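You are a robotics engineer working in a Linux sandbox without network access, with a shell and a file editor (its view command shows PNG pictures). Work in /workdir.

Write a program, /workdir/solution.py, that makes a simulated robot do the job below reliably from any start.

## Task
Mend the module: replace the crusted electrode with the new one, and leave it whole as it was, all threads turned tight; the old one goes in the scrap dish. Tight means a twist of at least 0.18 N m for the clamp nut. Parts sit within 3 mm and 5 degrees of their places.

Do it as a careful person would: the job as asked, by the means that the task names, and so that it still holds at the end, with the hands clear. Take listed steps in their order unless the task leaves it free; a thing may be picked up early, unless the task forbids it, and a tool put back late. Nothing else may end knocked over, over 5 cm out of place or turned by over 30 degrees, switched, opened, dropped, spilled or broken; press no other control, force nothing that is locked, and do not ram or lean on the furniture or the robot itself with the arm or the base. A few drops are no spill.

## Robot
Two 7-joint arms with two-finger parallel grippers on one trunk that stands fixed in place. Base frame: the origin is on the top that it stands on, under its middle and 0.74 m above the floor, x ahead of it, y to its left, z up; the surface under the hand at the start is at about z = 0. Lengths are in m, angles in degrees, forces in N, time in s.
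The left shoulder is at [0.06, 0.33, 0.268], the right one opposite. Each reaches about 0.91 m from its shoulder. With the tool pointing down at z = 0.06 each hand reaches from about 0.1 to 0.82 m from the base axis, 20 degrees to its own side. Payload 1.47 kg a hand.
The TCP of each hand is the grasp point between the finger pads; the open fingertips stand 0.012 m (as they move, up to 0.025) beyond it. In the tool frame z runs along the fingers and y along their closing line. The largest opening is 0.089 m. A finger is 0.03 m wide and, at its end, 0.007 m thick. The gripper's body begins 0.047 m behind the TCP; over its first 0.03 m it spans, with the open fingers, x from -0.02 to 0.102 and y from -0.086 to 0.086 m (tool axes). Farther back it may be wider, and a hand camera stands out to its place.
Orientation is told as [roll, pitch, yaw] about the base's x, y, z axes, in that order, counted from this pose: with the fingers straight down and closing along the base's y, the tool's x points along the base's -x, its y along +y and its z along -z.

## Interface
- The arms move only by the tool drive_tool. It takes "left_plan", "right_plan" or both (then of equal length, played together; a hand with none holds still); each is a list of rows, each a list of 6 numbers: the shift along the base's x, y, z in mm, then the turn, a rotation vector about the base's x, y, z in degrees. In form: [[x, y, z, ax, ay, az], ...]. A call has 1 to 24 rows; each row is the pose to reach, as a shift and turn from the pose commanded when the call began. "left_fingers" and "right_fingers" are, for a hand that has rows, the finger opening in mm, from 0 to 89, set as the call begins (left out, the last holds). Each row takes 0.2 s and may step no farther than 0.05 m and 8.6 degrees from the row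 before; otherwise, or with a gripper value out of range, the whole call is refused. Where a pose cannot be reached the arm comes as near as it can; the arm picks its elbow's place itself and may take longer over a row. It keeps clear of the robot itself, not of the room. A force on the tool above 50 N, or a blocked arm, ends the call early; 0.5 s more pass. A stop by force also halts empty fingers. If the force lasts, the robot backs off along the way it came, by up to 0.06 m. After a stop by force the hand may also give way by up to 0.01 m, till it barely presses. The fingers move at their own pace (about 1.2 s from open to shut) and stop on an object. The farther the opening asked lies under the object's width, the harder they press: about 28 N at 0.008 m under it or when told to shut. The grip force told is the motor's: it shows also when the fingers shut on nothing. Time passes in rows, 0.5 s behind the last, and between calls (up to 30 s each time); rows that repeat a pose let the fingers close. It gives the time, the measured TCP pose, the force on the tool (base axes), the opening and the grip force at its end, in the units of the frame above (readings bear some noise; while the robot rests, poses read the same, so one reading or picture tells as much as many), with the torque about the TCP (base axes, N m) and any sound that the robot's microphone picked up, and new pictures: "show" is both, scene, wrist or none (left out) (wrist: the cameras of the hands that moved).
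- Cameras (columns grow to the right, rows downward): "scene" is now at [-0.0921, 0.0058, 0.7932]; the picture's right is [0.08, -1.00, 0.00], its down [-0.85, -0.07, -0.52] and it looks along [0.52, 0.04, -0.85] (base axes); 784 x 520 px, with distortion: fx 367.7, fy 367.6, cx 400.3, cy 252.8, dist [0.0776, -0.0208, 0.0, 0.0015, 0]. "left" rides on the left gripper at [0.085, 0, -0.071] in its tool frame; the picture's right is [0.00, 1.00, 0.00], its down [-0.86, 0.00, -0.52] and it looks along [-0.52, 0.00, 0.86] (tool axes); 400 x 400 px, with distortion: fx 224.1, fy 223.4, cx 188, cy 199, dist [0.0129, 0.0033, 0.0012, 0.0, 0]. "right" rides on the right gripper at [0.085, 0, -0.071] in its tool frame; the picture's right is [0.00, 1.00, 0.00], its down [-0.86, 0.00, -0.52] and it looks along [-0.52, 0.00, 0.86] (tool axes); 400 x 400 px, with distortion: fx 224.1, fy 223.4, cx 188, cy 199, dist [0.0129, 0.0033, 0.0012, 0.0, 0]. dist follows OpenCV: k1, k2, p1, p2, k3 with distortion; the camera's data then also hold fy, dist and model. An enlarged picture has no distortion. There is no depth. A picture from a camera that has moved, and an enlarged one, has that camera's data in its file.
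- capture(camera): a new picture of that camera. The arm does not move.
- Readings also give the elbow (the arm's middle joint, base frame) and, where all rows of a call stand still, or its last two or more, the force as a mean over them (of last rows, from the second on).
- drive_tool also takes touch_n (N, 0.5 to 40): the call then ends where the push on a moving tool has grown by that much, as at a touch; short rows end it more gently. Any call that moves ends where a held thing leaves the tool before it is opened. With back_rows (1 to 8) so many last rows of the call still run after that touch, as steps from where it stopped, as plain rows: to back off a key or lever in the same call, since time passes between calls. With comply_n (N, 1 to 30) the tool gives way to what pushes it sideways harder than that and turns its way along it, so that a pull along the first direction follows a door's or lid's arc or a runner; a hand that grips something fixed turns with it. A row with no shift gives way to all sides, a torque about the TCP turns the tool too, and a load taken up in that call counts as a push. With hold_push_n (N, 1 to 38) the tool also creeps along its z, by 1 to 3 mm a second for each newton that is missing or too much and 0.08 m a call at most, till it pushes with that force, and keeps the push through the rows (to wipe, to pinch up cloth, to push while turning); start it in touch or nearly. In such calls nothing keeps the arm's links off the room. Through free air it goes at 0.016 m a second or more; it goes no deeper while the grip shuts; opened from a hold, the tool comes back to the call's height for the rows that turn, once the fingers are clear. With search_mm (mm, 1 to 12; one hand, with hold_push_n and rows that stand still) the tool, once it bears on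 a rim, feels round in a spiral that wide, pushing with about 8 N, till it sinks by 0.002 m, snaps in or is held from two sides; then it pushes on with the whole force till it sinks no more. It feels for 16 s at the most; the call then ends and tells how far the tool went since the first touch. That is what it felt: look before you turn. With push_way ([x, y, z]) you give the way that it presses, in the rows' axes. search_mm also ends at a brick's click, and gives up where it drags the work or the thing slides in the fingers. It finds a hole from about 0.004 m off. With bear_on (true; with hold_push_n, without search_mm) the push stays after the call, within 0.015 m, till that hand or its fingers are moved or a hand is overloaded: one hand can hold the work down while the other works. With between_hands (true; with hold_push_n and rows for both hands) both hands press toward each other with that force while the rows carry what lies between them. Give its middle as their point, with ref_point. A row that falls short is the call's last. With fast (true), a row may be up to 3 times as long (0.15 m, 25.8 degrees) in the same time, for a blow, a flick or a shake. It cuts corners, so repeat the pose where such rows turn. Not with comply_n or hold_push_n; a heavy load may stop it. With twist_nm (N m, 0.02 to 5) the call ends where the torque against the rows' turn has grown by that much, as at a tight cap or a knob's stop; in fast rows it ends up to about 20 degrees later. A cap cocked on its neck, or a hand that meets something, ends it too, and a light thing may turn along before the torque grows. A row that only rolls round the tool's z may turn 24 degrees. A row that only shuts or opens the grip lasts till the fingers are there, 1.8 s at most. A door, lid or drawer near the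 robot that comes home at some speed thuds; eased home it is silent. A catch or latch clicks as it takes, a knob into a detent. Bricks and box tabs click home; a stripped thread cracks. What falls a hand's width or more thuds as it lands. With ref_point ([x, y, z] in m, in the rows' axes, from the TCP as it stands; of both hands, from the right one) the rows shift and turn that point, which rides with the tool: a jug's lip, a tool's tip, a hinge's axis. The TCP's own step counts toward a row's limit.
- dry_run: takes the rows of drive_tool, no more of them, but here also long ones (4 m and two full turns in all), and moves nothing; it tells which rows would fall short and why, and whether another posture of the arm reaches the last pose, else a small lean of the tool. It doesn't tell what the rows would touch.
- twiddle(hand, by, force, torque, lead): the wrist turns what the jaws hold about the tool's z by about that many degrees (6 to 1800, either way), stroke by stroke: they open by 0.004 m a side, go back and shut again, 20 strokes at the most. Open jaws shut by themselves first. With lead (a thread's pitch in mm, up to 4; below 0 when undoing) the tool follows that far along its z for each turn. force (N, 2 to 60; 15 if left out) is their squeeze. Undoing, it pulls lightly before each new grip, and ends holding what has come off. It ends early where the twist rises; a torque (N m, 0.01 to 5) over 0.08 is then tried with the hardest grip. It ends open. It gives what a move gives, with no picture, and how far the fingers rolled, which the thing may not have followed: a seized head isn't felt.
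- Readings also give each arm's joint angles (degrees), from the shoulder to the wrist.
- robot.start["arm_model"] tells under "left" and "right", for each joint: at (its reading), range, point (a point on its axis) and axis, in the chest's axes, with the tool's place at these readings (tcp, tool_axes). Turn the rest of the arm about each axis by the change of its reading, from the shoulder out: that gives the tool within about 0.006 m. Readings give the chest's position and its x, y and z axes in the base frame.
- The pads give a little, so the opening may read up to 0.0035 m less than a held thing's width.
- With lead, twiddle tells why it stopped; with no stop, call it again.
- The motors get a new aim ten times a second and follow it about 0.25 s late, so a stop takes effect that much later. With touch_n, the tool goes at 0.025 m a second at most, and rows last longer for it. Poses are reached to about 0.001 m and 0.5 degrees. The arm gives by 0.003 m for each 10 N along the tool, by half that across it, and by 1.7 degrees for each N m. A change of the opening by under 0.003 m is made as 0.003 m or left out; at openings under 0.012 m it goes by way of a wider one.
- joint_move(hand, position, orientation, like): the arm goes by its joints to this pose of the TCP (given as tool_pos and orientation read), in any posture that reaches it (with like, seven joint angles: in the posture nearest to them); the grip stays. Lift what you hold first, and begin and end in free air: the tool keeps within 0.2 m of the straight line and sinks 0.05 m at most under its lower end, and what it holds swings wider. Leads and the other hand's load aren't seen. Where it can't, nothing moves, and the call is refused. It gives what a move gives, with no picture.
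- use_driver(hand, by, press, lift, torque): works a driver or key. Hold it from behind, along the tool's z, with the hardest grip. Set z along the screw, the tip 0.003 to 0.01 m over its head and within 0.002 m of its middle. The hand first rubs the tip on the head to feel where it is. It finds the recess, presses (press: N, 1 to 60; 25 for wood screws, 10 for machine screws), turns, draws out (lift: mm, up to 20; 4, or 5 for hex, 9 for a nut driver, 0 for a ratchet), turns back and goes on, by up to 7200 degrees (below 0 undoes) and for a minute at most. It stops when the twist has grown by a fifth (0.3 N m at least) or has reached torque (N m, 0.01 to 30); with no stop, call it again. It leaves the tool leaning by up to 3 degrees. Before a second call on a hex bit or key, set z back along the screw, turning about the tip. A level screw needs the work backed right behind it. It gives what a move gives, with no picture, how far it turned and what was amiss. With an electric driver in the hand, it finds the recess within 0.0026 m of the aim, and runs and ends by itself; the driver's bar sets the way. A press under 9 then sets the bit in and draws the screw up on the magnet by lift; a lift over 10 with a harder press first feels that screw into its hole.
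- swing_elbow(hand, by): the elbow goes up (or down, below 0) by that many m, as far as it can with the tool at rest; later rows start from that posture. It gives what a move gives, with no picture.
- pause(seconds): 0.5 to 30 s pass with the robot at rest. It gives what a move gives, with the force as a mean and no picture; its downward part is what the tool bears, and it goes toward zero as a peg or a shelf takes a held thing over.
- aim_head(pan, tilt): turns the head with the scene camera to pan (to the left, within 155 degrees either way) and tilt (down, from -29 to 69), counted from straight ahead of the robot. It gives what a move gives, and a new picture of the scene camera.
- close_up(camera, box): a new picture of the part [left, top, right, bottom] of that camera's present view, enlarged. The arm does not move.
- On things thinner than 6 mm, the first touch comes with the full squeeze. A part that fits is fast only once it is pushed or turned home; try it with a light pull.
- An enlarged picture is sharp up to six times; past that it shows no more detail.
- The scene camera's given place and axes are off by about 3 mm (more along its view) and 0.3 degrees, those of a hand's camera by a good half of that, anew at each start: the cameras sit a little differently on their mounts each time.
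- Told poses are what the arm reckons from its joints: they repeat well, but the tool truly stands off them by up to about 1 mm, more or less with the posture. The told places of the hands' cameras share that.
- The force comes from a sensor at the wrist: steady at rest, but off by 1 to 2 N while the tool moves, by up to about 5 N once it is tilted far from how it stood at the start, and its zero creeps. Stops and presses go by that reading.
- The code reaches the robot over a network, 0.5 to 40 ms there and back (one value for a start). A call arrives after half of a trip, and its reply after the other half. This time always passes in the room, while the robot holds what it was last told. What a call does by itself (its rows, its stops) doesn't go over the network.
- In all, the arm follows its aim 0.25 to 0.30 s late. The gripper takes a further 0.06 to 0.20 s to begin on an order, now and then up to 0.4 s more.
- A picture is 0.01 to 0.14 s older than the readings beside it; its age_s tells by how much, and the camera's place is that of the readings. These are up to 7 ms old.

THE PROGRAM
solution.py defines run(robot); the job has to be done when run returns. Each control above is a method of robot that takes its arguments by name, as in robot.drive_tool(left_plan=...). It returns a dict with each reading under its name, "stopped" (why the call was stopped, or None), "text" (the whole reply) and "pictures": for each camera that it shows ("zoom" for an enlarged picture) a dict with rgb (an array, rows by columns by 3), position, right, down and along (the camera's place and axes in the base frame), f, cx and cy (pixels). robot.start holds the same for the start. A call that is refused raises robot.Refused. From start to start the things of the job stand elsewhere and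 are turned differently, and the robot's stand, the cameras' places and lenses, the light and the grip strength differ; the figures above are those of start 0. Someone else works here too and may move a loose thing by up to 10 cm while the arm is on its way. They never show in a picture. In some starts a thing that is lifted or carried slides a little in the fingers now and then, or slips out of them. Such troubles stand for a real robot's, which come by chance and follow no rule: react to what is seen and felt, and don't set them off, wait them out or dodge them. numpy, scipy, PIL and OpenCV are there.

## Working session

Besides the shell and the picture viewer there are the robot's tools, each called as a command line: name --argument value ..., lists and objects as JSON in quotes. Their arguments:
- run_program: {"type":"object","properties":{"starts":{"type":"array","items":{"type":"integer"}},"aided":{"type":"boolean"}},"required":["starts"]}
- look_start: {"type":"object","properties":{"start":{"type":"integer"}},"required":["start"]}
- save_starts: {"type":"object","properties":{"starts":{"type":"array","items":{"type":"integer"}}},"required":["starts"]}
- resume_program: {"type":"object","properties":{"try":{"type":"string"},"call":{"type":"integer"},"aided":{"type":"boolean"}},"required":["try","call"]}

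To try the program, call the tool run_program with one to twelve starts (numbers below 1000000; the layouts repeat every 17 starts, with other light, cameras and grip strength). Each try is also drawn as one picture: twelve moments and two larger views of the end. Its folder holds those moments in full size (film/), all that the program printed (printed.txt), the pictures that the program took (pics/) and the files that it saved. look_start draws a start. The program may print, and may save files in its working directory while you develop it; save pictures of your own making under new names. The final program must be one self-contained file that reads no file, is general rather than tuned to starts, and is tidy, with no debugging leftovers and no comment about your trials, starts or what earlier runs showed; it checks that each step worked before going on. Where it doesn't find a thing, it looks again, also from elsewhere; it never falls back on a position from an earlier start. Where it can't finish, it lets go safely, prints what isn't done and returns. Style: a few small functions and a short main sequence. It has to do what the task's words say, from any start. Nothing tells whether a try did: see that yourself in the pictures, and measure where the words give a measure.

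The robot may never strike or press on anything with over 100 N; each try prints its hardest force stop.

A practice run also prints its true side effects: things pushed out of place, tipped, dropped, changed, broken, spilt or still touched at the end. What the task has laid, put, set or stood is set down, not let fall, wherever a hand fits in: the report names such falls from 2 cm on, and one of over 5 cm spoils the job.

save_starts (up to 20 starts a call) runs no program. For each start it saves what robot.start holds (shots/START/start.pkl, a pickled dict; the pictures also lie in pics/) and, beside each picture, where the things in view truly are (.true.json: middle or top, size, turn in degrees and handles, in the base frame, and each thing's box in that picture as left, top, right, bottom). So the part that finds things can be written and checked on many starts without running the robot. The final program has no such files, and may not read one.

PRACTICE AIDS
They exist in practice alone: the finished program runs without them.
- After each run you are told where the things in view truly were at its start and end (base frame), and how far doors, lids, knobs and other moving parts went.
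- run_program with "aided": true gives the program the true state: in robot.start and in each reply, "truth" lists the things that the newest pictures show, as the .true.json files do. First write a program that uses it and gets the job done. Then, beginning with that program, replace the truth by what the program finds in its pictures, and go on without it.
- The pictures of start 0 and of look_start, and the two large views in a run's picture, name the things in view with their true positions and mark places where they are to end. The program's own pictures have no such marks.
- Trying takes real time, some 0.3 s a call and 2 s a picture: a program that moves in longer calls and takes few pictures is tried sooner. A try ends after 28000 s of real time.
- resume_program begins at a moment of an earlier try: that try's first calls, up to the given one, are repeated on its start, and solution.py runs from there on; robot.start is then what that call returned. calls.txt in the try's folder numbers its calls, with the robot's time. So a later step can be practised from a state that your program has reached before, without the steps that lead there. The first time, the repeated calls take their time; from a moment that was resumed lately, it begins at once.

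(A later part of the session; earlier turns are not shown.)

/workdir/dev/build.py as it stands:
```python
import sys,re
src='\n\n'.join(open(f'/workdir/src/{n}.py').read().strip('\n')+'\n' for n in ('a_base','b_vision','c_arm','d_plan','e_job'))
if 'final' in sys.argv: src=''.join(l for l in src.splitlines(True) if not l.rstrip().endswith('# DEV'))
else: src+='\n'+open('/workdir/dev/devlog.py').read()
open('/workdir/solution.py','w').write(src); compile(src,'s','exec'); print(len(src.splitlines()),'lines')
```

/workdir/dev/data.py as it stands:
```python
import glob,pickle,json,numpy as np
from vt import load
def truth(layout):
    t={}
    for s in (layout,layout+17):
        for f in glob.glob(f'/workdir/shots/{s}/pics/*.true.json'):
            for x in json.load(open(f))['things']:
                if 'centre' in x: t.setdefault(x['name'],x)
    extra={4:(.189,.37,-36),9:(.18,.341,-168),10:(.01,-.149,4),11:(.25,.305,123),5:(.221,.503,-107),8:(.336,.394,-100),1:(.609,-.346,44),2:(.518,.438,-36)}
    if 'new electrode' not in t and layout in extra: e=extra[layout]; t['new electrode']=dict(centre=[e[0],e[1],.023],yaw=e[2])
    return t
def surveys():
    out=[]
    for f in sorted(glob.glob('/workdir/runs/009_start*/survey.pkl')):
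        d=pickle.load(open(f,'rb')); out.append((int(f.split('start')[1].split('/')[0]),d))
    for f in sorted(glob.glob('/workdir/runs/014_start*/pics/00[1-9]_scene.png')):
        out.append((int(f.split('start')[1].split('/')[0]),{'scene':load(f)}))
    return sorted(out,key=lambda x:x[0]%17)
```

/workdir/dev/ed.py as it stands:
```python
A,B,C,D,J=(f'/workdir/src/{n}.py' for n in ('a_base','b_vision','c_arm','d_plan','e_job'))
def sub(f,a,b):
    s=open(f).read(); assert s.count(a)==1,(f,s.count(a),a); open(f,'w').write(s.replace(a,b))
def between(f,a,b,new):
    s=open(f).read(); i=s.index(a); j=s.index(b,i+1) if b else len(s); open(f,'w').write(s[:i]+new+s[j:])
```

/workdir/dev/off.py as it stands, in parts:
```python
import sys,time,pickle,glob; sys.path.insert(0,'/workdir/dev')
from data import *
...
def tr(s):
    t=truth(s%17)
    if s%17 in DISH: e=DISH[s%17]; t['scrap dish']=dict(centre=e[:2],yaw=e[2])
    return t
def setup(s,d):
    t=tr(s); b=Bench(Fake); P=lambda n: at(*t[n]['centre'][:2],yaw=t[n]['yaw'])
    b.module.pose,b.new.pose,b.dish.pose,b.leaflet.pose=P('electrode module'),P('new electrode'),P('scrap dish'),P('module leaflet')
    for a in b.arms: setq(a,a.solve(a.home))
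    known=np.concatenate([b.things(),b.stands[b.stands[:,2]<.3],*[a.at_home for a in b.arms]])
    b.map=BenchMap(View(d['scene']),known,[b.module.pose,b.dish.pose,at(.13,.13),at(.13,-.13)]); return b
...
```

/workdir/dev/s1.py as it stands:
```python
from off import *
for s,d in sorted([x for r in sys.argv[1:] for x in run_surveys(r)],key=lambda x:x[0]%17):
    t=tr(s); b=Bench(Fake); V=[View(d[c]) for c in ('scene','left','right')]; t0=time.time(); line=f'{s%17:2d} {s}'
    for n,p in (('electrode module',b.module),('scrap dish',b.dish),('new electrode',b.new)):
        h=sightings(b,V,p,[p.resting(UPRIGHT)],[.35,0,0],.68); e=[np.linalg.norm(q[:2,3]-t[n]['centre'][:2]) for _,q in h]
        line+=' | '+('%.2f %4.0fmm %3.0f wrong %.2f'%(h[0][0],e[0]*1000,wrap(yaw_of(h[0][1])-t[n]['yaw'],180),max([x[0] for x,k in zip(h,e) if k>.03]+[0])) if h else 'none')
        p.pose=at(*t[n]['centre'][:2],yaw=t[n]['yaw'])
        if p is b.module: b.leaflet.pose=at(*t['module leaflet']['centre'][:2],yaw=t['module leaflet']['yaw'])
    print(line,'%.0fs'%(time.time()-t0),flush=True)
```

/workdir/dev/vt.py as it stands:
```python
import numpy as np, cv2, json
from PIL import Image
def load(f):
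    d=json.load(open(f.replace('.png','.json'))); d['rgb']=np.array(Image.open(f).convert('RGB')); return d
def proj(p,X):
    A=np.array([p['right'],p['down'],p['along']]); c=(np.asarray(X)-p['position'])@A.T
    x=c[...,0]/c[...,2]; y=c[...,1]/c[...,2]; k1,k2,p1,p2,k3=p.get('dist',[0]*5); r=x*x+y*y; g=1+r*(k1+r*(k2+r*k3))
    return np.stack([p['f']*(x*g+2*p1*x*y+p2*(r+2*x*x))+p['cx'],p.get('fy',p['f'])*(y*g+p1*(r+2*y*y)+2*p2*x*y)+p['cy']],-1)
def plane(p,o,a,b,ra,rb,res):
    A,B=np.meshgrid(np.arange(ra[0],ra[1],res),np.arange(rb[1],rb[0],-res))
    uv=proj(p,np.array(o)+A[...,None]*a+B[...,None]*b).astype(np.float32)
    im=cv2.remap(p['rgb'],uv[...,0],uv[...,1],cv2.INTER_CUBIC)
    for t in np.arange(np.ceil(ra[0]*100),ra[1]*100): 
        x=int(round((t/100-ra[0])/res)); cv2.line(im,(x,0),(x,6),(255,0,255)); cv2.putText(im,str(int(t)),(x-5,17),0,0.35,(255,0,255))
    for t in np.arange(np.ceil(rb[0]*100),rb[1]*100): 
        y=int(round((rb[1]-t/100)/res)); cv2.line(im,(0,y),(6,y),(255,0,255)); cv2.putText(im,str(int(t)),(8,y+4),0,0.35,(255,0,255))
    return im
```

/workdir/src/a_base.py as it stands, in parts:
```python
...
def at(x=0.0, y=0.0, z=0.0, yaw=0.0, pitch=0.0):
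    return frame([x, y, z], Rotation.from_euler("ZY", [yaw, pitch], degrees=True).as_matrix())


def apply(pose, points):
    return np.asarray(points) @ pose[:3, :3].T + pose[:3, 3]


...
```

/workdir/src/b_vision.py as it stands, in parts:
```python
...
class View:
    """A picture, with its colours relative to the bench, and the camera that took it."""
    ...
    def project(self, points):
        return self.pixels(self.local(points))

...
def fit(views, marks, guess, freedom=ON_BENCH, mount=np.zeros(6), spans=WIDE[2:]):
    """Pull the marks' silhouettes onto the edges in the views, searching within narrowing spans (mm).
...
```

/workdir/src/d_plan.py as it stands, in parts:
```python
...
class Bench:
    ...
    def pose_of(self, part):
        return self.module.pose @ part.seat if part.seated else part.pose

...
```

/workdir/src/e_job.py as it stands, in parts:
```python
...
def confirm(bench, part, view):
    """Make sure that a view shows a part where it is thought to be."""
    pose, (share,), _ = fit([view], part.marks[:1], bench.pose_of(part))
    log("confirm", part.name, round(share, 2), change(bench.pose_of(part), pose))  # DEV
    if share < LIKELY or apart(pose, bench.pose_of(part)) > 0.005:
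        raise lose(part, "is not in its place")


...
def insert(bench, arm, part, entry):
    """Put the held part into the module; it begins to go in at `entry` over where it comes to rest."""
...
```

View /tmp/m.png

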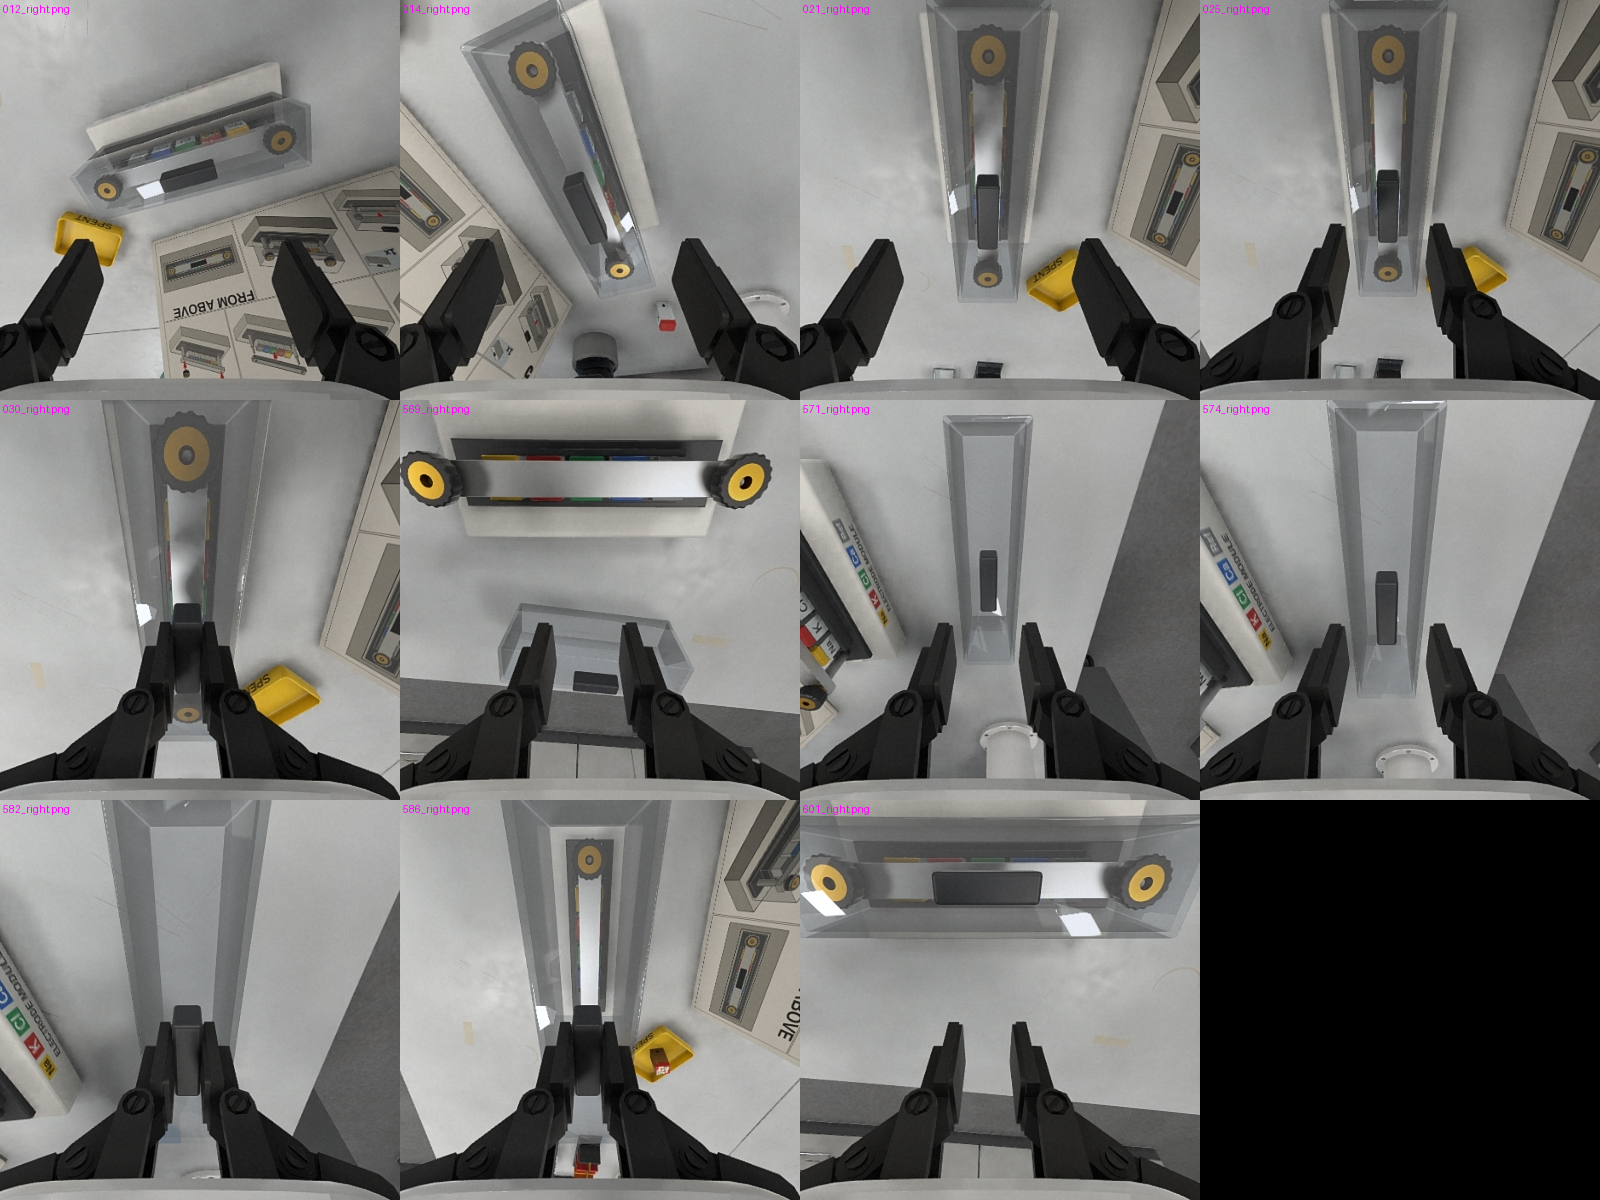

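```bash
cd /workdir/dev; cat > /tmp/e.py <<'EOF'
import sys; sys.path.insert(0,'/workdir/dev')
from ed import *
sub(J,'''    pose, (share,), _ = fit([view], part.marks[:1], bench.pose_of(part))
''','''    pose, (share,), _ = max((fit([view], marks, bench.pose_of(part)) for marks in (part.marks[:1], part.marks)),
                            key=lambda result: result[1][0])
''')
EOF
python3 /tmp/e.py; cat > /tmp/t.py <<'EOF'
import sys,glob,json; sys.path.insert(0,'/workdir/dev')
from off import *
from vt import load,plane
# side faces of the new electrode as it stands at the start, from whatever cameras saw them
out=[]
for d in sorted(glob.glob('/workdir/runs/02[0136]_start*')):
    s=int(d.split('start')[1]); t=tr(s)['new electrode']; P=at(*t['centre'][:2],yaw=t['yaw'])
    best={}
    for f in sorted(glob.glob(d+'/pics/*.json'))[:40]:
        if 'scene' in f: continue
        j=json.load(open(f)); c=apply(np.linalg.inv(P),j['position']); 
        j['rgb']=np.zeros((400,400,3),np.uint8)+9
        px=View(j).project(P[:3,3]+[0,0,.02])
        if not(20<px[0]<380 and 10<px[1]<230): continue
        q=abs(c[1])/np.linalg.norm(c)**3; k=np.sign(c[1])
        if q>best.get(k,(0,))[0]: best[k]=(q,f)
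    for k,(q,f) in best.items(): out.append((s%17,k,q,f,P))
ims=[]
for L in range(17):
    pair=[max([o for o in out if o[0]==L and o[1]==k],key=lambda o:o[2],default=None) for k in (1,-1)]
    if all(pair) and min(o[2] for o in pair)>1.2:
        for _,k,q,f,P in pair:
            im=plane(load(f.replace('.json','.png')),apply(P,[0,.013*k,0]),P[:3,0]*-k,np.array([0,0,1.]),(-.025,.025),(-.005,.055),.0003)
            cv2.putText(im,f'{L} {k:+.0f}',(30,40),0,.6,(255,0,255),2); ims.append(im)
print(len(ims)); n=8; ims+=[0*ims[0]]*(-len(ims)%n); cv2.imwrite('/tmp/m.png',np.vstack([np.hstack(ims[i:i+n]) for i in range(0,len(ims),n)])[...,::-1])
EOF
python3 /tmp/t.py
```

```text
8
```

View /tmp/m.png

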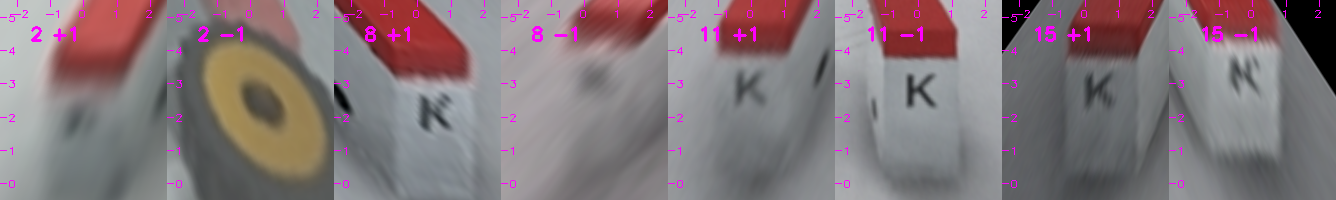

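```bash
cd /workdir; python3 dev/build.py; cd dev; timeout 500 python3 s2.py 8 15 0 4; python3 s1.py 026
```

```text
1540 lines
 8 left  0.033 0.003 cov:41/143 nut:69/138 nut:42/138 bar:72/141 cru:35/118 | new:26/118 bar:72/141 nut:28/138 nut:42/147 cov:41/149 2s
15 left  0.033 -2.000 cov:40/143 nut:34/137 nut:39/138 bar:40/141 cru:48/118 | new:26/132 bar:40/141 nut:78/138 nut:39/147 cov:40/149 2s
 0 left  0.034 0.030 cov:31/143 nut:29/138 nut:29/138 bar:34/141 cru:37/118 | new:35/136 bar:34/141 nut:29/137 nut:29/138 cov:31/149 2s
 4 left  0.023 0.021 cov:58/296 nut:24/138 nut:31/137 bar:46/140 cru:37/118 | new[l lean 45]:29/16 new:56/169 bar:46/140 nut:24/138 nut:31/137 cov:58/296 4s
 4 310 | 0.91    4mm  -0 wrong 0.00 | 1.00    2mm  -1 wrong 0.00 | 0.93    3mm   1 wrong 0.64 10s
 8 314 | 0.97    1mm   0 wrong 0.00 | 0.98    3mm  -1 wrong 0.00 | 0.85    2mm  -2 wrong 0.00 10s
16 305 | 0.92    1mm   0 wrong 0.00 | 0.88    4mm   0 wrong 0.00 | 0.93    1mm  -3 wrong 0.46 10s
```

run_program --starts '[510,511,512,513,515,516,518,519,520,522,524,525]' --aided true

```text
start 510: the program ran to its end; ended at 876 s after 504 calls; force stops 0; side effects: none; picture: runs/027_start510/film.png
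truly, at the start (base frame, m): electrode module middle [0.478, -0.039, 0.061], turned 167.0 degrees; sodium electrode middle [0.533, -0.051, 0.076], turned 167.0 degrees; new electrode middle [0.732, 0.093, 0.023], turned -27.0 degrees; chloride electrode middle [0.478, -0.039, 0.076], turned 167.0 degrees; calcium electrode middle [0.451, -0.033, 0.076], turned 167.0 degrees; reference electrode middle [0.424, -0.027, 0.076], turned 167.0 degrees; clamp bar middle [0.478, -0.039, 0.105], turned 167.0 degrees; clamp nut middle [0.564, -0.058, 0.119], turned 167.0 degrees; clamp nut middle [0.392, -0.02, 0.119], turned 167.0 degrees; electrode cover middle [0.478, -0.039, 0.1], turned 167.0 degrees; crusted electrode middle [0.506, -0.045, 0.076], turned 167.0 degrees; dish top [0.226, -0.074, 0.004], turned 142.0 degrees; module leaflet middle [0.558, -0.283, 0.133], turned -166.0 degrees; scrap dish middle [0.226, -0.074, 0.013], turned 142.0 degrees
truly, at the end (base frame, m): electrode module middle [0.478, -0.038, 0.061], turned 167.0 degrees; sodium electrode middle [0.532, -0.05, 0.076], turned 167.0 degrees; new electrode middle [0.505, -0.044, 0.076], turned -13.0 degrees; chloride electrode middle [0.478, -0.038, 0.076], turned 168.0 degrees; calcium electrode middle [0.45, -0.032, 0.076], turned 167.0 degrees; reference electrode middle [0.423, -0.025, 0.076], turned 167.0 degrees; clamp bar middle [0.478, -0.038, 0.105], turned 167.0 degrees; clamp nut middle [0.564, -0.057, 0.119], turned 117.0 degrees; clamp nut middle [0.392, -0.019, 0.119], turned -150.0 degrees; electrode cover middle [0.478, -0.038, 0.1], turned 167.0 degrees; crusted electrode middle [0.225, -0.074, 0.027], turned -175.0 degrees; dish top [0.226, -0.075, 0.004], turned 142.0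 degrees; module leaflet middle [0.558, -0.283, 0.133], turned -166.0 degrees
 440.8 SETBACK the bar has moved

start 511: the program ran to its end; ended at 907 s after 512 calls; force stops 0; side effects: none; picture: runs/027_start511/film.png
truly, at the start (base frame, m): electrode module middle [0.6, -0.156, 0.061], turned 110.0 degrees; sodium electrode middle [0.62, -0.208, 0.076], turned 110.0 degrees; new electrode middle [0.609, -0.346, 0.023], turned 44.0 degrees; chloride electrode middle [0.6, -0.156, 0.076], turned 110.0 degrees; calcium electrode middle [0.591, -0.129, 0.076], turned 110.0 degrees; reference electrode middle [0.581, -0.103, 0.076], turned 110.0 degrees; clamp bar middle [0.6, -0.155, 0.105], turned 110.0 degrees; clamp nut middle [0.631, -0.238, 0.119], turned 110.0 degrees; clamp nut middle [0.57, -0.073, 0.119], turned 110.0 degrees; electrode cover middle [0.6, -0.156, 0.1], turned 110.0 degrees; crusted electrode middle [0.61, -0.182, 0.076], turned 110.0 degrees; dish top [0.556, 0.083, 0.004], turned -12.0 degrees; module leaflet middle [0.416, -0.205, 0.133], turned 92.0 degrees; scrap dish middle [0.556, 0.083, 0.013], turned -12.0 degrees
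truly, at the end (base frame, m): electrode module middle [0.6, -0.156, 0.061], turned 110.0 degrees; sodium electrode middle [0.619, -0.208, 0.076], turned 110.0 degrees; new electrode middle [0.609, -0.182, 0.076], turned 110.0 degrees; chloride electrode middle [0.6, -0.155, 0.076], turned 110.0 degrees; calcium electrode middle [0.591, -0.129, 0.076], turned 110.0 degrees; reference electrode middle [0.581, -0.103, 0.076], turned 110.0 degrees; clamp bar middle [0.6, -0.155, 0.105], turned 110.0 degrees; clamp nut middle [0.63, -0.238, 0.119], turned -66.0 degrees; clamp nut middle [0.57, -0.073, 0.119], turned -96.0 degrees; electrode cover middle [0.6, -0.156, 0.1], turned 110.0 degrees; crusted electrode middle [0.557, 0.082, 0.027], turned 123.0 degrees; dish top [0.556, 0.083, 0.004], turned -12.0 degrees; module leaflet middle [0.416, -0.205, 0.133], turned 92.0 degrees
 451.1 SETBACK the bar has moved

start 512: the program ran to its end; ended at 849 s after 478 calls; force stops 0; side effects: none; picture: runs/027_start512/film.png
truly, at the start (base frame, m): electrode module middle [0.342, 0.414, 0.061], turned 166.0 degrees; sodium electrode middle [0.396, 0.4, 0.076], turned 166.0 degrees; new electrode middle [0.518, 0.438, 0.023], turned -36.0 degrees; chloride electrode middle [0.342, 0.414, 0.076], turned 166.0 degrees; calcium electrode middle [0.314, 0.421, 0.076], turned 166.0 degrees; reference electrode middle [0.287, 0.427, 0.076], turned 166.0 degrees; clamp bar middle [0.342, 0.414, 0.105], turned 166.0 degrees; clamp nut middle [0.427, 0.392, 0.119], turned 166.0 degrees; clamp nut middle [0.256, 0.435, 0.119], turned 166.0 degrees; electrode cover middle [0.342, 0.414, 0.1], turned 166.0 degrees; crusted electrode middle [0.369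, 0.407, 0.076], turned 166.0 degrees; dish top [0.259, 0.161, 0.004], turned -178.0 degrees; module leaflet middle [0.521, 0.004, 0.133], turned -138.0 degrees; scrap dish middle [0.259, 0.161, 0.013], turned -178.0 degrees
truly, at the end (base frame, m): electrode module middle [0.342, 0.414, 0.061], turned 166.0 degrees; sodium electrode middle [0.396, 0.4, 0.076], turned 166.0 degrees; new electrode middle [0.369, 0.407, 0.076], turned -15.0 degrees; chloride electrode middle [0.342, 0.414, 0.076], turned 166.0 degrees; calcium electrode middle [0.315, 0.421, 0.076], turned 166.0 degrees; reference electrode middle [0.287, 0.428, 0.076], turned 166.0 degrees; clamp bar middle [0.342, 0.414, 0.105], turned 166.0 degrees; clamp nut middle [0.427, 0.392, 0.119], turned -17.0 degrees; clamp nut middle [0.256, 0.435, 0.119], turned 25.0 degrees; electrode cover middle [0.342, 0.414, 0.1], turned 166.0 degrees; crusted electrode middle [0.273, 0.161, 0.027], turned -180.0 degrees; dish top [0.26, 0.16, 0.004], turned -178.0 degrees

start 513: the program ran to its end; ended at 876 s after 498 calls; force stops 0; side effects: none; picture: runs/027_start513/film.png
truly, at the start (base frame, m): electrode module middle [0.585, -0.004, 0.061], turned 148.0 degrees; sodium electrode middle [0.632, -0.034, 0.076], turned 148.0 degrees; new electrode middle [0.745, 0.125, 0.023], turned -98.0 degrees; chloride electrode middle [0.585, -0.004, 0.076], turned 148.0 degrees; calcium electrode middle [0.561, 0.011, 0.076], turned 148.0 degrees; reference electrode middle [0.538, 0.026, 0.076], turned 148.0 degrees; clamp bar middle [0.585, -0.004, 0.105], turned 148.0 degrees; clamp nut middle [0.659, -0.051, 0.119], turned 148.0 degrees; clamp nut middle [0.51, 0.043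, 0.119], turned 148.0 degrees; electrode cover middle [0.585, -0.004, 0.1], turned 148.0 degrees; crusted electrode middle [0.608, -0.019, 0.076], turned 148.0 degrees; dish top [0.295, 0.094, 0.004], turned -69.0 degrees; module leaflet middle [0.546, -0.279, 0.133], turned -169.0 degrees; scrap dish middle [0.295, 0.094, 0.013], turned -69.0 degrees
truly, at the end (base frame, m): electrode module middle [0.584, -0.005, 0.061], turned 147.0 degrees; sodium electrode middle [0.632, -0.035, 0.076], turned 147.0 degrees; new electrode middle [0.608, -0.02, 0.076], turned 147.0 degrees; chloride electrode middle [0.584, -0.004, 0.076], turned 147.0 degrees; calcium electrode middle [0.561, 0.011, 0.076], turned 147.0 degrees; reference electrode middle [0.537, 0.026, 0.076], turned 147.0 degrees; clamp bar middle [0.584, -0.004, 0.105], turned 147.0 degrees; clamp nut middle [0.658, -0.052, 0.119], turned -41.0 degrees; clamp nut middle [0.511, 0.043, 0.119], turned -84.0 degrees; electrode cover middle [0.584, -0.005, 0.1], turned 147.0 degrees; crusted electrode middle [0.297, 0.094, 0.027], turned 155.0 degrees; dish top [0.295, 0.095, 0.004], turned -69.0 degrees; module leaflet middle [0.546, -0.279, 0.133], turned -169.0 degrees

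start 515: the program ran to its end; ended at 837 s after 466 calls; force stops 0; side effects: none; picture: runs/027_start515/film.png
truly, at the start (base frame, m): electrode module middle [0.387, 0.332, 0.061], turned -152.0 degrees; sodium electrode middle [0.436, 0.358, 0.076], turned -152.0 degrees; new electrode middle [0.221, 0.503, 0.023], turned -107.0 degrees; chloride electrode middle [0.387, 0.332, 0.076], turned -152.0 degrees; calcium electrode middle [0.362, 0.319, 0.076], turned -152.0 degrees; reference electrode middle [0.337, 0.306, 0.076], turned -152.0 degrees; clamp bar middle [0.387, 0.332, 0.105], turned -152.0 degrees; clamp nut middle [0.465, 0.373, 0.119], turned -152.0 degrees; clamp nut middle [0.309, 0.291, 0.119], turned -152.0 degrees; electrode cover middle [0.387, 0.332, 0.1], turned -152.0 degrees; crusted electrode middle [0.412, 0.345, 0.076], turned -152.0 degrees; dish top [0.168, 0.116, 0.004], turned 168.0 degrees; module leaflet middle [0.413, -0.001, 0.133], turned -129.0 degrees; scrap dish middle [0.168, 0.116, 0.013], turned 168.0 degrees
truly, at the end (base frame, m): electrode module middle [0.385, 0.331, 0.061], turned -153.0 degrees; sodium electrode middle [0.435, 0.357, 0.076], turned -153.0 degrees; new electrode middle [0.41, 0.344, 0.076], turned -153.0 degrees; chloride electrode middle [0.385, 0.331, 0.076], turned -153.0 degrees; calcium electrode middle [0.36, 0.318, 0.076], turned -153.0 degrees; reference electrode middle [0.335, 0.306, 0.076], turned -153.0 degrees; clamp bar middle [0.385, 0.331, 0.105], turned -153.0 degrees; clamp nut middle [0.463, 0.372, 0.119], turned 18.0 degrees; clamp nut middle [0.307, 0.291, 0.119], turned -42.0 degrees; electrode cover middle [0.385, 0.331, 0.1], turned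 -153.0 degrees; crusted electrode middle [0.177, 0.112, 0.027], turned -148.0 degrees; dish top [0.168, 0.115, 0.004], turned 167.0 degrees

start 516: the program ran to its end; ended at 790 s after 464 calls; force stops 0; side effects: none; picture: runs/027_start516/film.png
truly, at the start (base frame, m): electrode module middle [0.361, 0.211, 0.061], turned -120.0 degrees; sodium electrode middle [0.388, 0.26, 0.076], turned -120.0 degrees; new electrode middle [0.534, 0.315, 0.023], turned 70.0 degrees; chloride electrode middle [0.361, 0.211, 0.076], turned -120.0 degrees; calcium electrode middle [0.347, 0.187, 0.076], turned -120.0 degrees; reference electrode middle [0.333, 0.162, 0.076], turned -120.0 degrees; clamp bar middle [0.36, 0.211, 0.105], turned -120.0 degrees; clamp nut middle [0.404, 0.287, 0.119], turned -120.0 degrees; clamp nut middle [0.317, 0.135, 0.119], turned -120.0 degrees; electrode cover middle [0.361, 0.211, 0.1], turned -120.0 degrees; crusted electrode middle [0.374, 0.235, 0.076], turned -120.0 degrees; dish top [0.201, -0.086, 0.004], turned -136.0 degrees; module leaflet middle [0.502, -0.034, 0.133], turned -131.0 degrees; scrap dish middle [0.201, -0.086, 0.013], turned -136.0 degrees
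truly, at the end (base frame, m): electrode module middle [0.36, 0.211, 0.061], turned -120.0 degrees; sodium electrode middle [0.388, 0.26, 0.076], turned -120.0 degrees; new electrode middle [0.374, 0.236, 0.076], turned 60.0 degrees; chloride electrode middle [0.36, 0.211, 0.076], turned -120.0 degrees; calcium electrode middle [0.346, 0.187, 0.076], turned -120.0 degrees; reference electrode middle [0.332, 0.163, 0.076], turned -120.0 degrees; clamp bar middle [0.36, 0.212, 0.105], turned -120.0 degrees; clamp nut middle [0.404, 0.288, 0.119], turned 39.0 degrees; clamp nut middle [0.317, 0.135, 0.119], turned -35.0 degrees; electrode cover middle [0.36, 0.211, 0.1], turned -120.0 degrees; crusted electrode middle [0.202, -0.086, 0.027], turned -136.0 degrees; dish top [0.201, -0.087, 0.004], turned -136.0 degrees

start 518: the program ran to its end; ended at 853 s after 473 calls; force stops 0; side effects: none; picture: runs/027_start518/film.png
truly, at the start (base frame, m): electrode module middle [0.276, 0.19, 0.061], turned -157.0 degrees; sodium electrode middle [0.328, 0.212, 0.076], turned -157.0 degrees; new electrode middle [0.336, 0.394, 0.023], turned -100.0 degrees; chloride electrode middle [0.276, 0.19, 0.076], turned -157.0 degrees; calcium electrode middle [0.251, 0.179, 0.076], turned -157.0 degrees; reference electrode middle [0.225, 0.167, 0.076], turned -157.0 degrees; clamp bar middle [0.276, 0.19, 0.105], turned -157.0 degrees; clamp nut middle [0.357, 0.224, 0.119], turned -157.0 degrees; clamp nut middle [0.196, 0.155, 0.119], turned -157.0 degrees; electrode cover middle [0.276, 0.19, 0.1], turned -157.0 degrees; crusted electrode middle [0.302, 0.201, 0.076], turned -157.0 degrees; dish top [0.144, -0.028, 0.004], turned -158.0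 degrees; module leaflet middle [0.466, -0.047, 0.133], turned -146.0 degrees; scrap dish middle [0.144, -0.028, 0.013], turned -158.0 degrees
truly, at the end (base frame, m): electrode module middle [0.274, 0.191, 0.061], turned -157.0 degrees; sodium electrode middle [0.326, 0.213, 0.076], turned -157.0 degrees; new electrode middle [0.3, 0.202, 0.076], turned -157.0 degrees; chloride electrode middle [0.274, 0.191, 0.076], turned -157.0 degrees; calcium electrode middle [0.248, 0.18, 0.076], turned -157.0 degrees; reference electrode middle [0.223, 0.169, 0.076], turned -157.0 degrees; clamp bar middle [0.275, 0.191, 0.105], turned -157.0 degrees; clamp nut middle [0.355, 0.226, 0.119], turned -10.0 degrees; clamp nut middle [0.193, 0.157, 0.119], turned -35.0 degrees; electrode cover middle [0.274, 0.191, 0.1], turned -157.0 degrees; crusted electrode middle [0.144, -0.028, 0.027], turned -158.0 degrees; dish top [0.144, -0.028, 0.004], turned -158.0 degrees

start 519: the program ran to its end; ended at 888 s after 448 calls; force stops 0; side effects: none; picture: runs/027_start519/film.png
truly, at the start (base frame, m): electrode module middle [0.279, 0.176, 0.061], turned -102.0 degrees; sodium electrode middle [0.291, 0.231, 0.076], turned -102.0 degrees; new electrode middle [0.18, 0.341, 0.023], turned -168.0 degrees; chloride electrode middle [0.279, 0.176, 0.076], turned -102.0 degrees; calcium electrode middle [0.273, 0.148, 0.076], turned -102.0 degrees; reference electrode middle [0.268, 0.121, 0.076], turned -102.0 degrees; clamp bar middle [0.279, 0.176, 0.105], turned -102.0 degrees; clamp nut middle [0.298, 0.262, 0.119], turned -102.0 degrees; clamp nut middle [0.261, 0.09, 0.119], turned -102.0 degrees; electrode cover middle [0.279, 0.176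, 0.1], turned -102.0 degrees; crusted electrode middle [0.285, 0.203, 0.076], turned -102.0 degrees; dish top [0.226, -0.174, 0.004], turned -119.0 degrees; module leaflet middle [0.515, 0.025, 0.133], turned -97.0 degrees; scrap dish middle [0.226, -0.174, 0.013], turned -119.0 degrees
truly, at the end (base frame, m): electrode module middle [0.279, 0.176, 0.061], turned -102.0 degrees; sodium electrode middle [0.291, 0.231, 0.076], turned -102.0 degrees; new electrode middle [0.18, 0.341, 0.023], turned -168.0 degrees; chloride electrode middle [0.279, 0.176, 0.076], turned -102.0 degrees; calcium electrode middle [0.273, 0.149, 0.076], turned -102.0 degrees; reference electrode middle [0.267, 0.121, 0.076], turned -102.0 degrees; clamp bar middle [0.619, 0.431, 0.006], turned -100.0 degrees; clamp nut middle [0.219, -0.03, 0.008], turned 109.0 degrees; clamp nut middle [0.339, -0.028, 0.008], turned -39.0 degrees; electrode cover middle [0.439, 0.429, 0.055], turned -40.0 degrees; crusted electrode middle [0.14, -0.069, 0.023], turned -120.0 degrees; dish top [0.226, -0.174, 0.004], turned -119.0 degrees
 397.8 SETBACK the dish is not where it was
 470.6 SETBACK the dish is nowhere to be seen
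 537.5 SETBACK the dish is nowhere to be seen
 604.5 SETBACK the dish is nowhere to be seen
 671.6 SETBACK the dish is nowhere to be seen
 738.5 SETBACK the dish is nowhere to be seen
 805.9 SETBACK the dish is nowhere to be seen
 872.4 SETBACK the dish is nowhere to be seen
Stopped because the dish is nowhere to be seen. Not done: scrap the crusted electrode, fit the new electrode, put the bar on, screw a nut tight, screw a nut tight, put the cover on, draw the hands back

start 520: the program ran to its end; ended at 1007 s after 568 calls; force stops 0; side effects: none; picture: runs/027_start520/film.png
truly, at the start (base frame, m): electrode module middle [0.237, 0.072, 0.061], turned -127.0 degrees; sodium electrode middle [0.27, 0.117, 0.076], turned -127.0 degrees; new electrode middle [0.01, -0.149, 0.023], turned 4.0 degrees; chloride electrode middle [0.237, 0.072, 0.076], turned -127.0 degrees; calcium electrode middle [0.22, 0.049, 0.076], turned -127.0 degrees; reference electrode middle [0.204, 0.027, 0.076], turned -127.0 degrees; clamp bar middle [0.237, 0.072, 0.105], turned -127.0 degrees; clamp nut middle [0.29, 0.142, 0.119], turned -127.0 degrees; clamp nut middle [0.185, 0.001, 0.119], turned -127.0 degrees; electrode cover middle [0.237, 0.072, 0.1], turned -127.0 degrees; crusted electrode middle [0.254, 0.094, 0.076], turned -127.0 degrees; dish top [0.221, -0.215, 0.004], turned -85.0 degrees; module leaflet middle [0.512, -0.109, 0.133], turned -93.0 degrees; scrap dish middle [0.221, -0.215, 0.013], turned -85.0 degrees
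truly, at the end (base frame, m): electrode module middle [0.237, 0.072, 0.061], turned -127.0 degrees; sodium electrode middle [0.27, 0.117, 0.076], turned -127.0 degrees; new electrode middle [0.253, 0.095, 0.076], turned 52.0 degrees; chloride electrode middle [0.236, 0.072, 0.076], turned -127.0 degrees; calcium electrode middle [0.22, 0.05, 0.076], turned -127.0 degrees; reference electrode middle [0.203, 0.027, 0.076], turned -127.0 degrees; clamp bar middle [0.236, 0.073, 0.105], turned -127.0 degrees; clamp nut middle [0.289, 0.143, 0.119], turned -21.0 degrees; clamp nut middle [0.184, 0.002, 0.119], turned -35.0 degrees; electrode cover middle [0.237, 0.072, 0.1], turned -127.0 degrees; crusted electrode middle [0.22, -0.217, 0.027], turned -129.0 degrees; dish top [0.221, -0.215, 0.004], turned -85.0 degrees; module leaflet middle [0.512, -0.109, 0.133], turned -93.0 degrees
 397.1 SETBACK the right arm finds no clear way
 418.1 SETBACK the fingers missed the new electrode
 432.9 SETBACK joint_move was refused: it found no way there; nothing moved
 454.7 SETBACK the fingers missed the new electrode
 480.2 SETBACK the right arm finds no clear way
 480.2 SETBACK the right arm finds no clear way
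 618.5 SETBACK the fingers missed the nut

start 522: the program ran to its end; ended at 874 s after 491 calls; force stops 0; side effects: none; picture: runs/027_start522/film.png
truly, at the start (base frame, m): electrode module middle [0.171, -0.092, 0.061], turned -88.0 degrees; sodium electrode middle [0.169, -0.036, 0.076], turned -88.0 degrees; new electrode middle [0.182, 0.113, 0.023], turned 97.0 degrees; chloride electrode middle [0.171, -0.092, 0.076], turned -88.0 degrees; calcium electrode middle [0.172, -0.12, 0.076], turned -88.0 degrees; reference electrode middle [0.173, -0.148, 0.076], turned -88.0 degrees; clamp bar middle [0.171, -0.092, 0.105], turned -88.0 degrees; clamp nut middle [0.168, -0.004, 0.119], turned -88.0 degrees; clamp nut middle [0.174, -0.18, 0.119], turned -88.0 degrees; electrode cover middle [0.171, -0.092, 0.1], turned -88.0 degrees; crusted electrode middle [0.17, -0.064, 0.076], turned -88.0 degrees; dish top [0.289, -0.304, 0.004], turned 137.0 degrees; module leaflet middle [0.548, -0.325, 0.133], turned -70.0 degrees; scrap dish middle [0.289, -0.304, 0.013], turned 137.0 degrees
truly, at the end (base frame, m): electrode module middle [0.171, -0.093, 0.061], turned -88.0 degrees; sodium electrode middle [0.169, -0.037, 0.076], turned -90.0 degrees; new electrode middle [0.17, -0.065, 0.076], turned 91.0 degrees; chloride electrode middle [0.171, -0.093, 0.076], turned -88.0 degrees; calcium electrode middle [0.172, -0.121, 0.076], turned -88.0 degrees; reference electrode middle [0.173, -0.149, 0.076], turned -88.0 degrees; clamp bar middle [0.171, -0.093, 0.105], turned -88.0 degrees; clamp nut middle [0.168, -0.005, 0.119], turned 57.0 degrees; clamp nut middle [0.174, -0.181, 0.119], turned -129.0 degrees; electrode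 cover middle [0.171, -0.093, 0.1], turned -88.0 degrees; crusted electrode middle [0.299, -0.314, 0.027], turned -88.0 degrees; dish top [0.29, -0.304, 0.004], turned 137.0 degrees; module leaflet middle [0.548, -0.325, 0.133], turned -70.0 degrees; scrap dish middle [0.29, -0.304, 0.013], turned 137.0 degrees

start 524: the program ran to its end; ended at 1022 s after 597 calls; force stops 0; side effects: none; picture: runs/027_start524/film.png
truly, at the start (base frame, m): electrode module middle [0.475, 0.149, 0.061], turned -156.0 degrees; sodium electrode middle [0.526, 0.172, 0.076], turned -156.0 degrees; new electrode middle [0.849, -0.05, 0.023], turned -171.0 degrees; chloride electrode middle [0.475, 0.149, 0.076], turned -156.0 degrees; calcium electrode middle [0.45, 0.137, 0.076], turned -156.0 degrees; reference electrode middle [0.424, 0.126, 0.076], turned -156.0 degrees; clamp bar middle [0.475, 0.149, 0.105], turned -156.0 degrees; clamp nut middle [0.555, 0.185, 0.119], turned -156.0 degrees; clamp nut middle [0.395, 0.113, 0.119], turned -156.0 degrees; electrode cover middle [0.475, 0.149, 0.1], turned -156.0 degrees; crusted electrode middle [0.501, 0.16, 0.076], turned -156.0 degrees; dish top [0.161, 0.047, 0.004], turned 174.0 degrees; module leaflet middle [0.445, -0.264, 0.133], turned -162.0 degrees
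truly, at the end (base frame, m): electrode module middle [0.475, 0.149, 0.061], turned -156.0 degrees; sodium electrode middle [0.526, 0.172, 0.076], turned -156.0 degrees; new electrode middle [0.501, 0.161, 0.076], turned -155.0 degrees; chloride electrode middle [0.475, 0.149, 0.076], turned -156.0 degrees; calcium electrode middle [0.449, 0.138, 0.076], turned -156.0 degrees; reference electrode middle [0.424, 0.126, 0.076], turned -156.0 degrees; clamp bar middle [0.474, 0.149, 0.105], turned -156.0 degrees; clamp nut middle [0.555, 0.185, 0.119], turned -10.0 degrees; clamp nut middle [0.395, 0.113, 0.119], turned 10.0 degrees; electrode cover middle [0.475, 0.149, 0.1], turned -156.0 degrees; crusted electrode middle [0.161, 0.045, 0.027], turned -141.0 degrees; dish top [0.162, 0.047, 0.004], turned 174.0 degrees; module leaflet middle [0.445, -0.264, 0.133], turned -162.0 degrees
 395.6 SETBACK the fingers missed the new electrode
 416.3 SETBACK the fingers missed the new electrode
 436.5 SETBACK the fingers missed the new electrode
 457.4 SETBACK the fingers missed the new electrode
 478.4 SETBACK the fingers missed the new electrode
 498.4 SETBACK the fingers missed the new electrode
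 520.1 SETBACK the fingers missed the new electrode

start 525: the program ran to its end; ended at 832 s after 469 calls; force stops 0; side effects: none; picture: runs/027_start525/film.png
truly, at the start (base frame, m): electrode module middle [0.416, 0.22, 0.061], turned -91.0 degrees; sodium electrode middle [0.417, 0.276, 0.076], turned -91.0 degrees; new electrode middle [0.481, 0.434, 0.023], turned 67.0 degrees; chloride electrode middle [0.416, 0.22, 0.076], turned -91.0 degrees; calcium electrode middle [0.416, 0.192, 0.076], turned -91.0 degrees; reference electrode middle [0.415, 0.164, 0.076], turned -91.0 degrees; clamp bar middle [0.416, 0.22, 0.105], turned -91.0 degrees; clamp nut middle [0.418, 0.308, 0.119], turned -91.0 degrees; clamp nut middle [0.415, 0.132, 0.119], turned -91.0 degrees; electrode cover middle [0.416, 0.22, 0.1], turned -91.0 degrees; crusted electrode middle [0.417, 0.248, 0.076], turned -91.0 degrees; dish top [0.16, -0.024, 0.004], turned -154.0 degrees; module leaflet middle [0.498, -0.061, 0.133], turned -138.0 degrees; scrap dish middle [0.16, -0.024, 0.013], turned -154.0 degrees
truly, at the end (base frame, m): electrode module middle [0.414, 0.221, 0.061], turned -91.0 degrees; sodium electrode middle [0.416, 0.277, 0.076], turned -91.0 degrees; new electrode middle [0.415, 0.248, 0.076], turned 88.0 degrees; chloride electrode middle [0.415, 0.221, 0.076], turned -91.0 degrees; calcium electrode middle [0.414, 0.193, 0.076], turned -91.0 degrees; reference electrode middle [0.414, 0.165, 0.076], turned -91.0 degrees; clamp bar middle [0.415, 0.221, 0.105], turned -91.0 degrees; clamp nut middle [0.416, 0.309, 0.119], turned 116.0 degrees; clamp nut middle [0.413, 0.133, 0.119], turned -24.0 degrees; electrode cover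 middle [0.414, 0.221, 0.1], turned -91.0 degrees; crusted electrode middle [0.16, -0.023, 0.027], turned -109.0 degrees; dish top [0.16, -0.025, 0.004], turned -154.0 degrees
```

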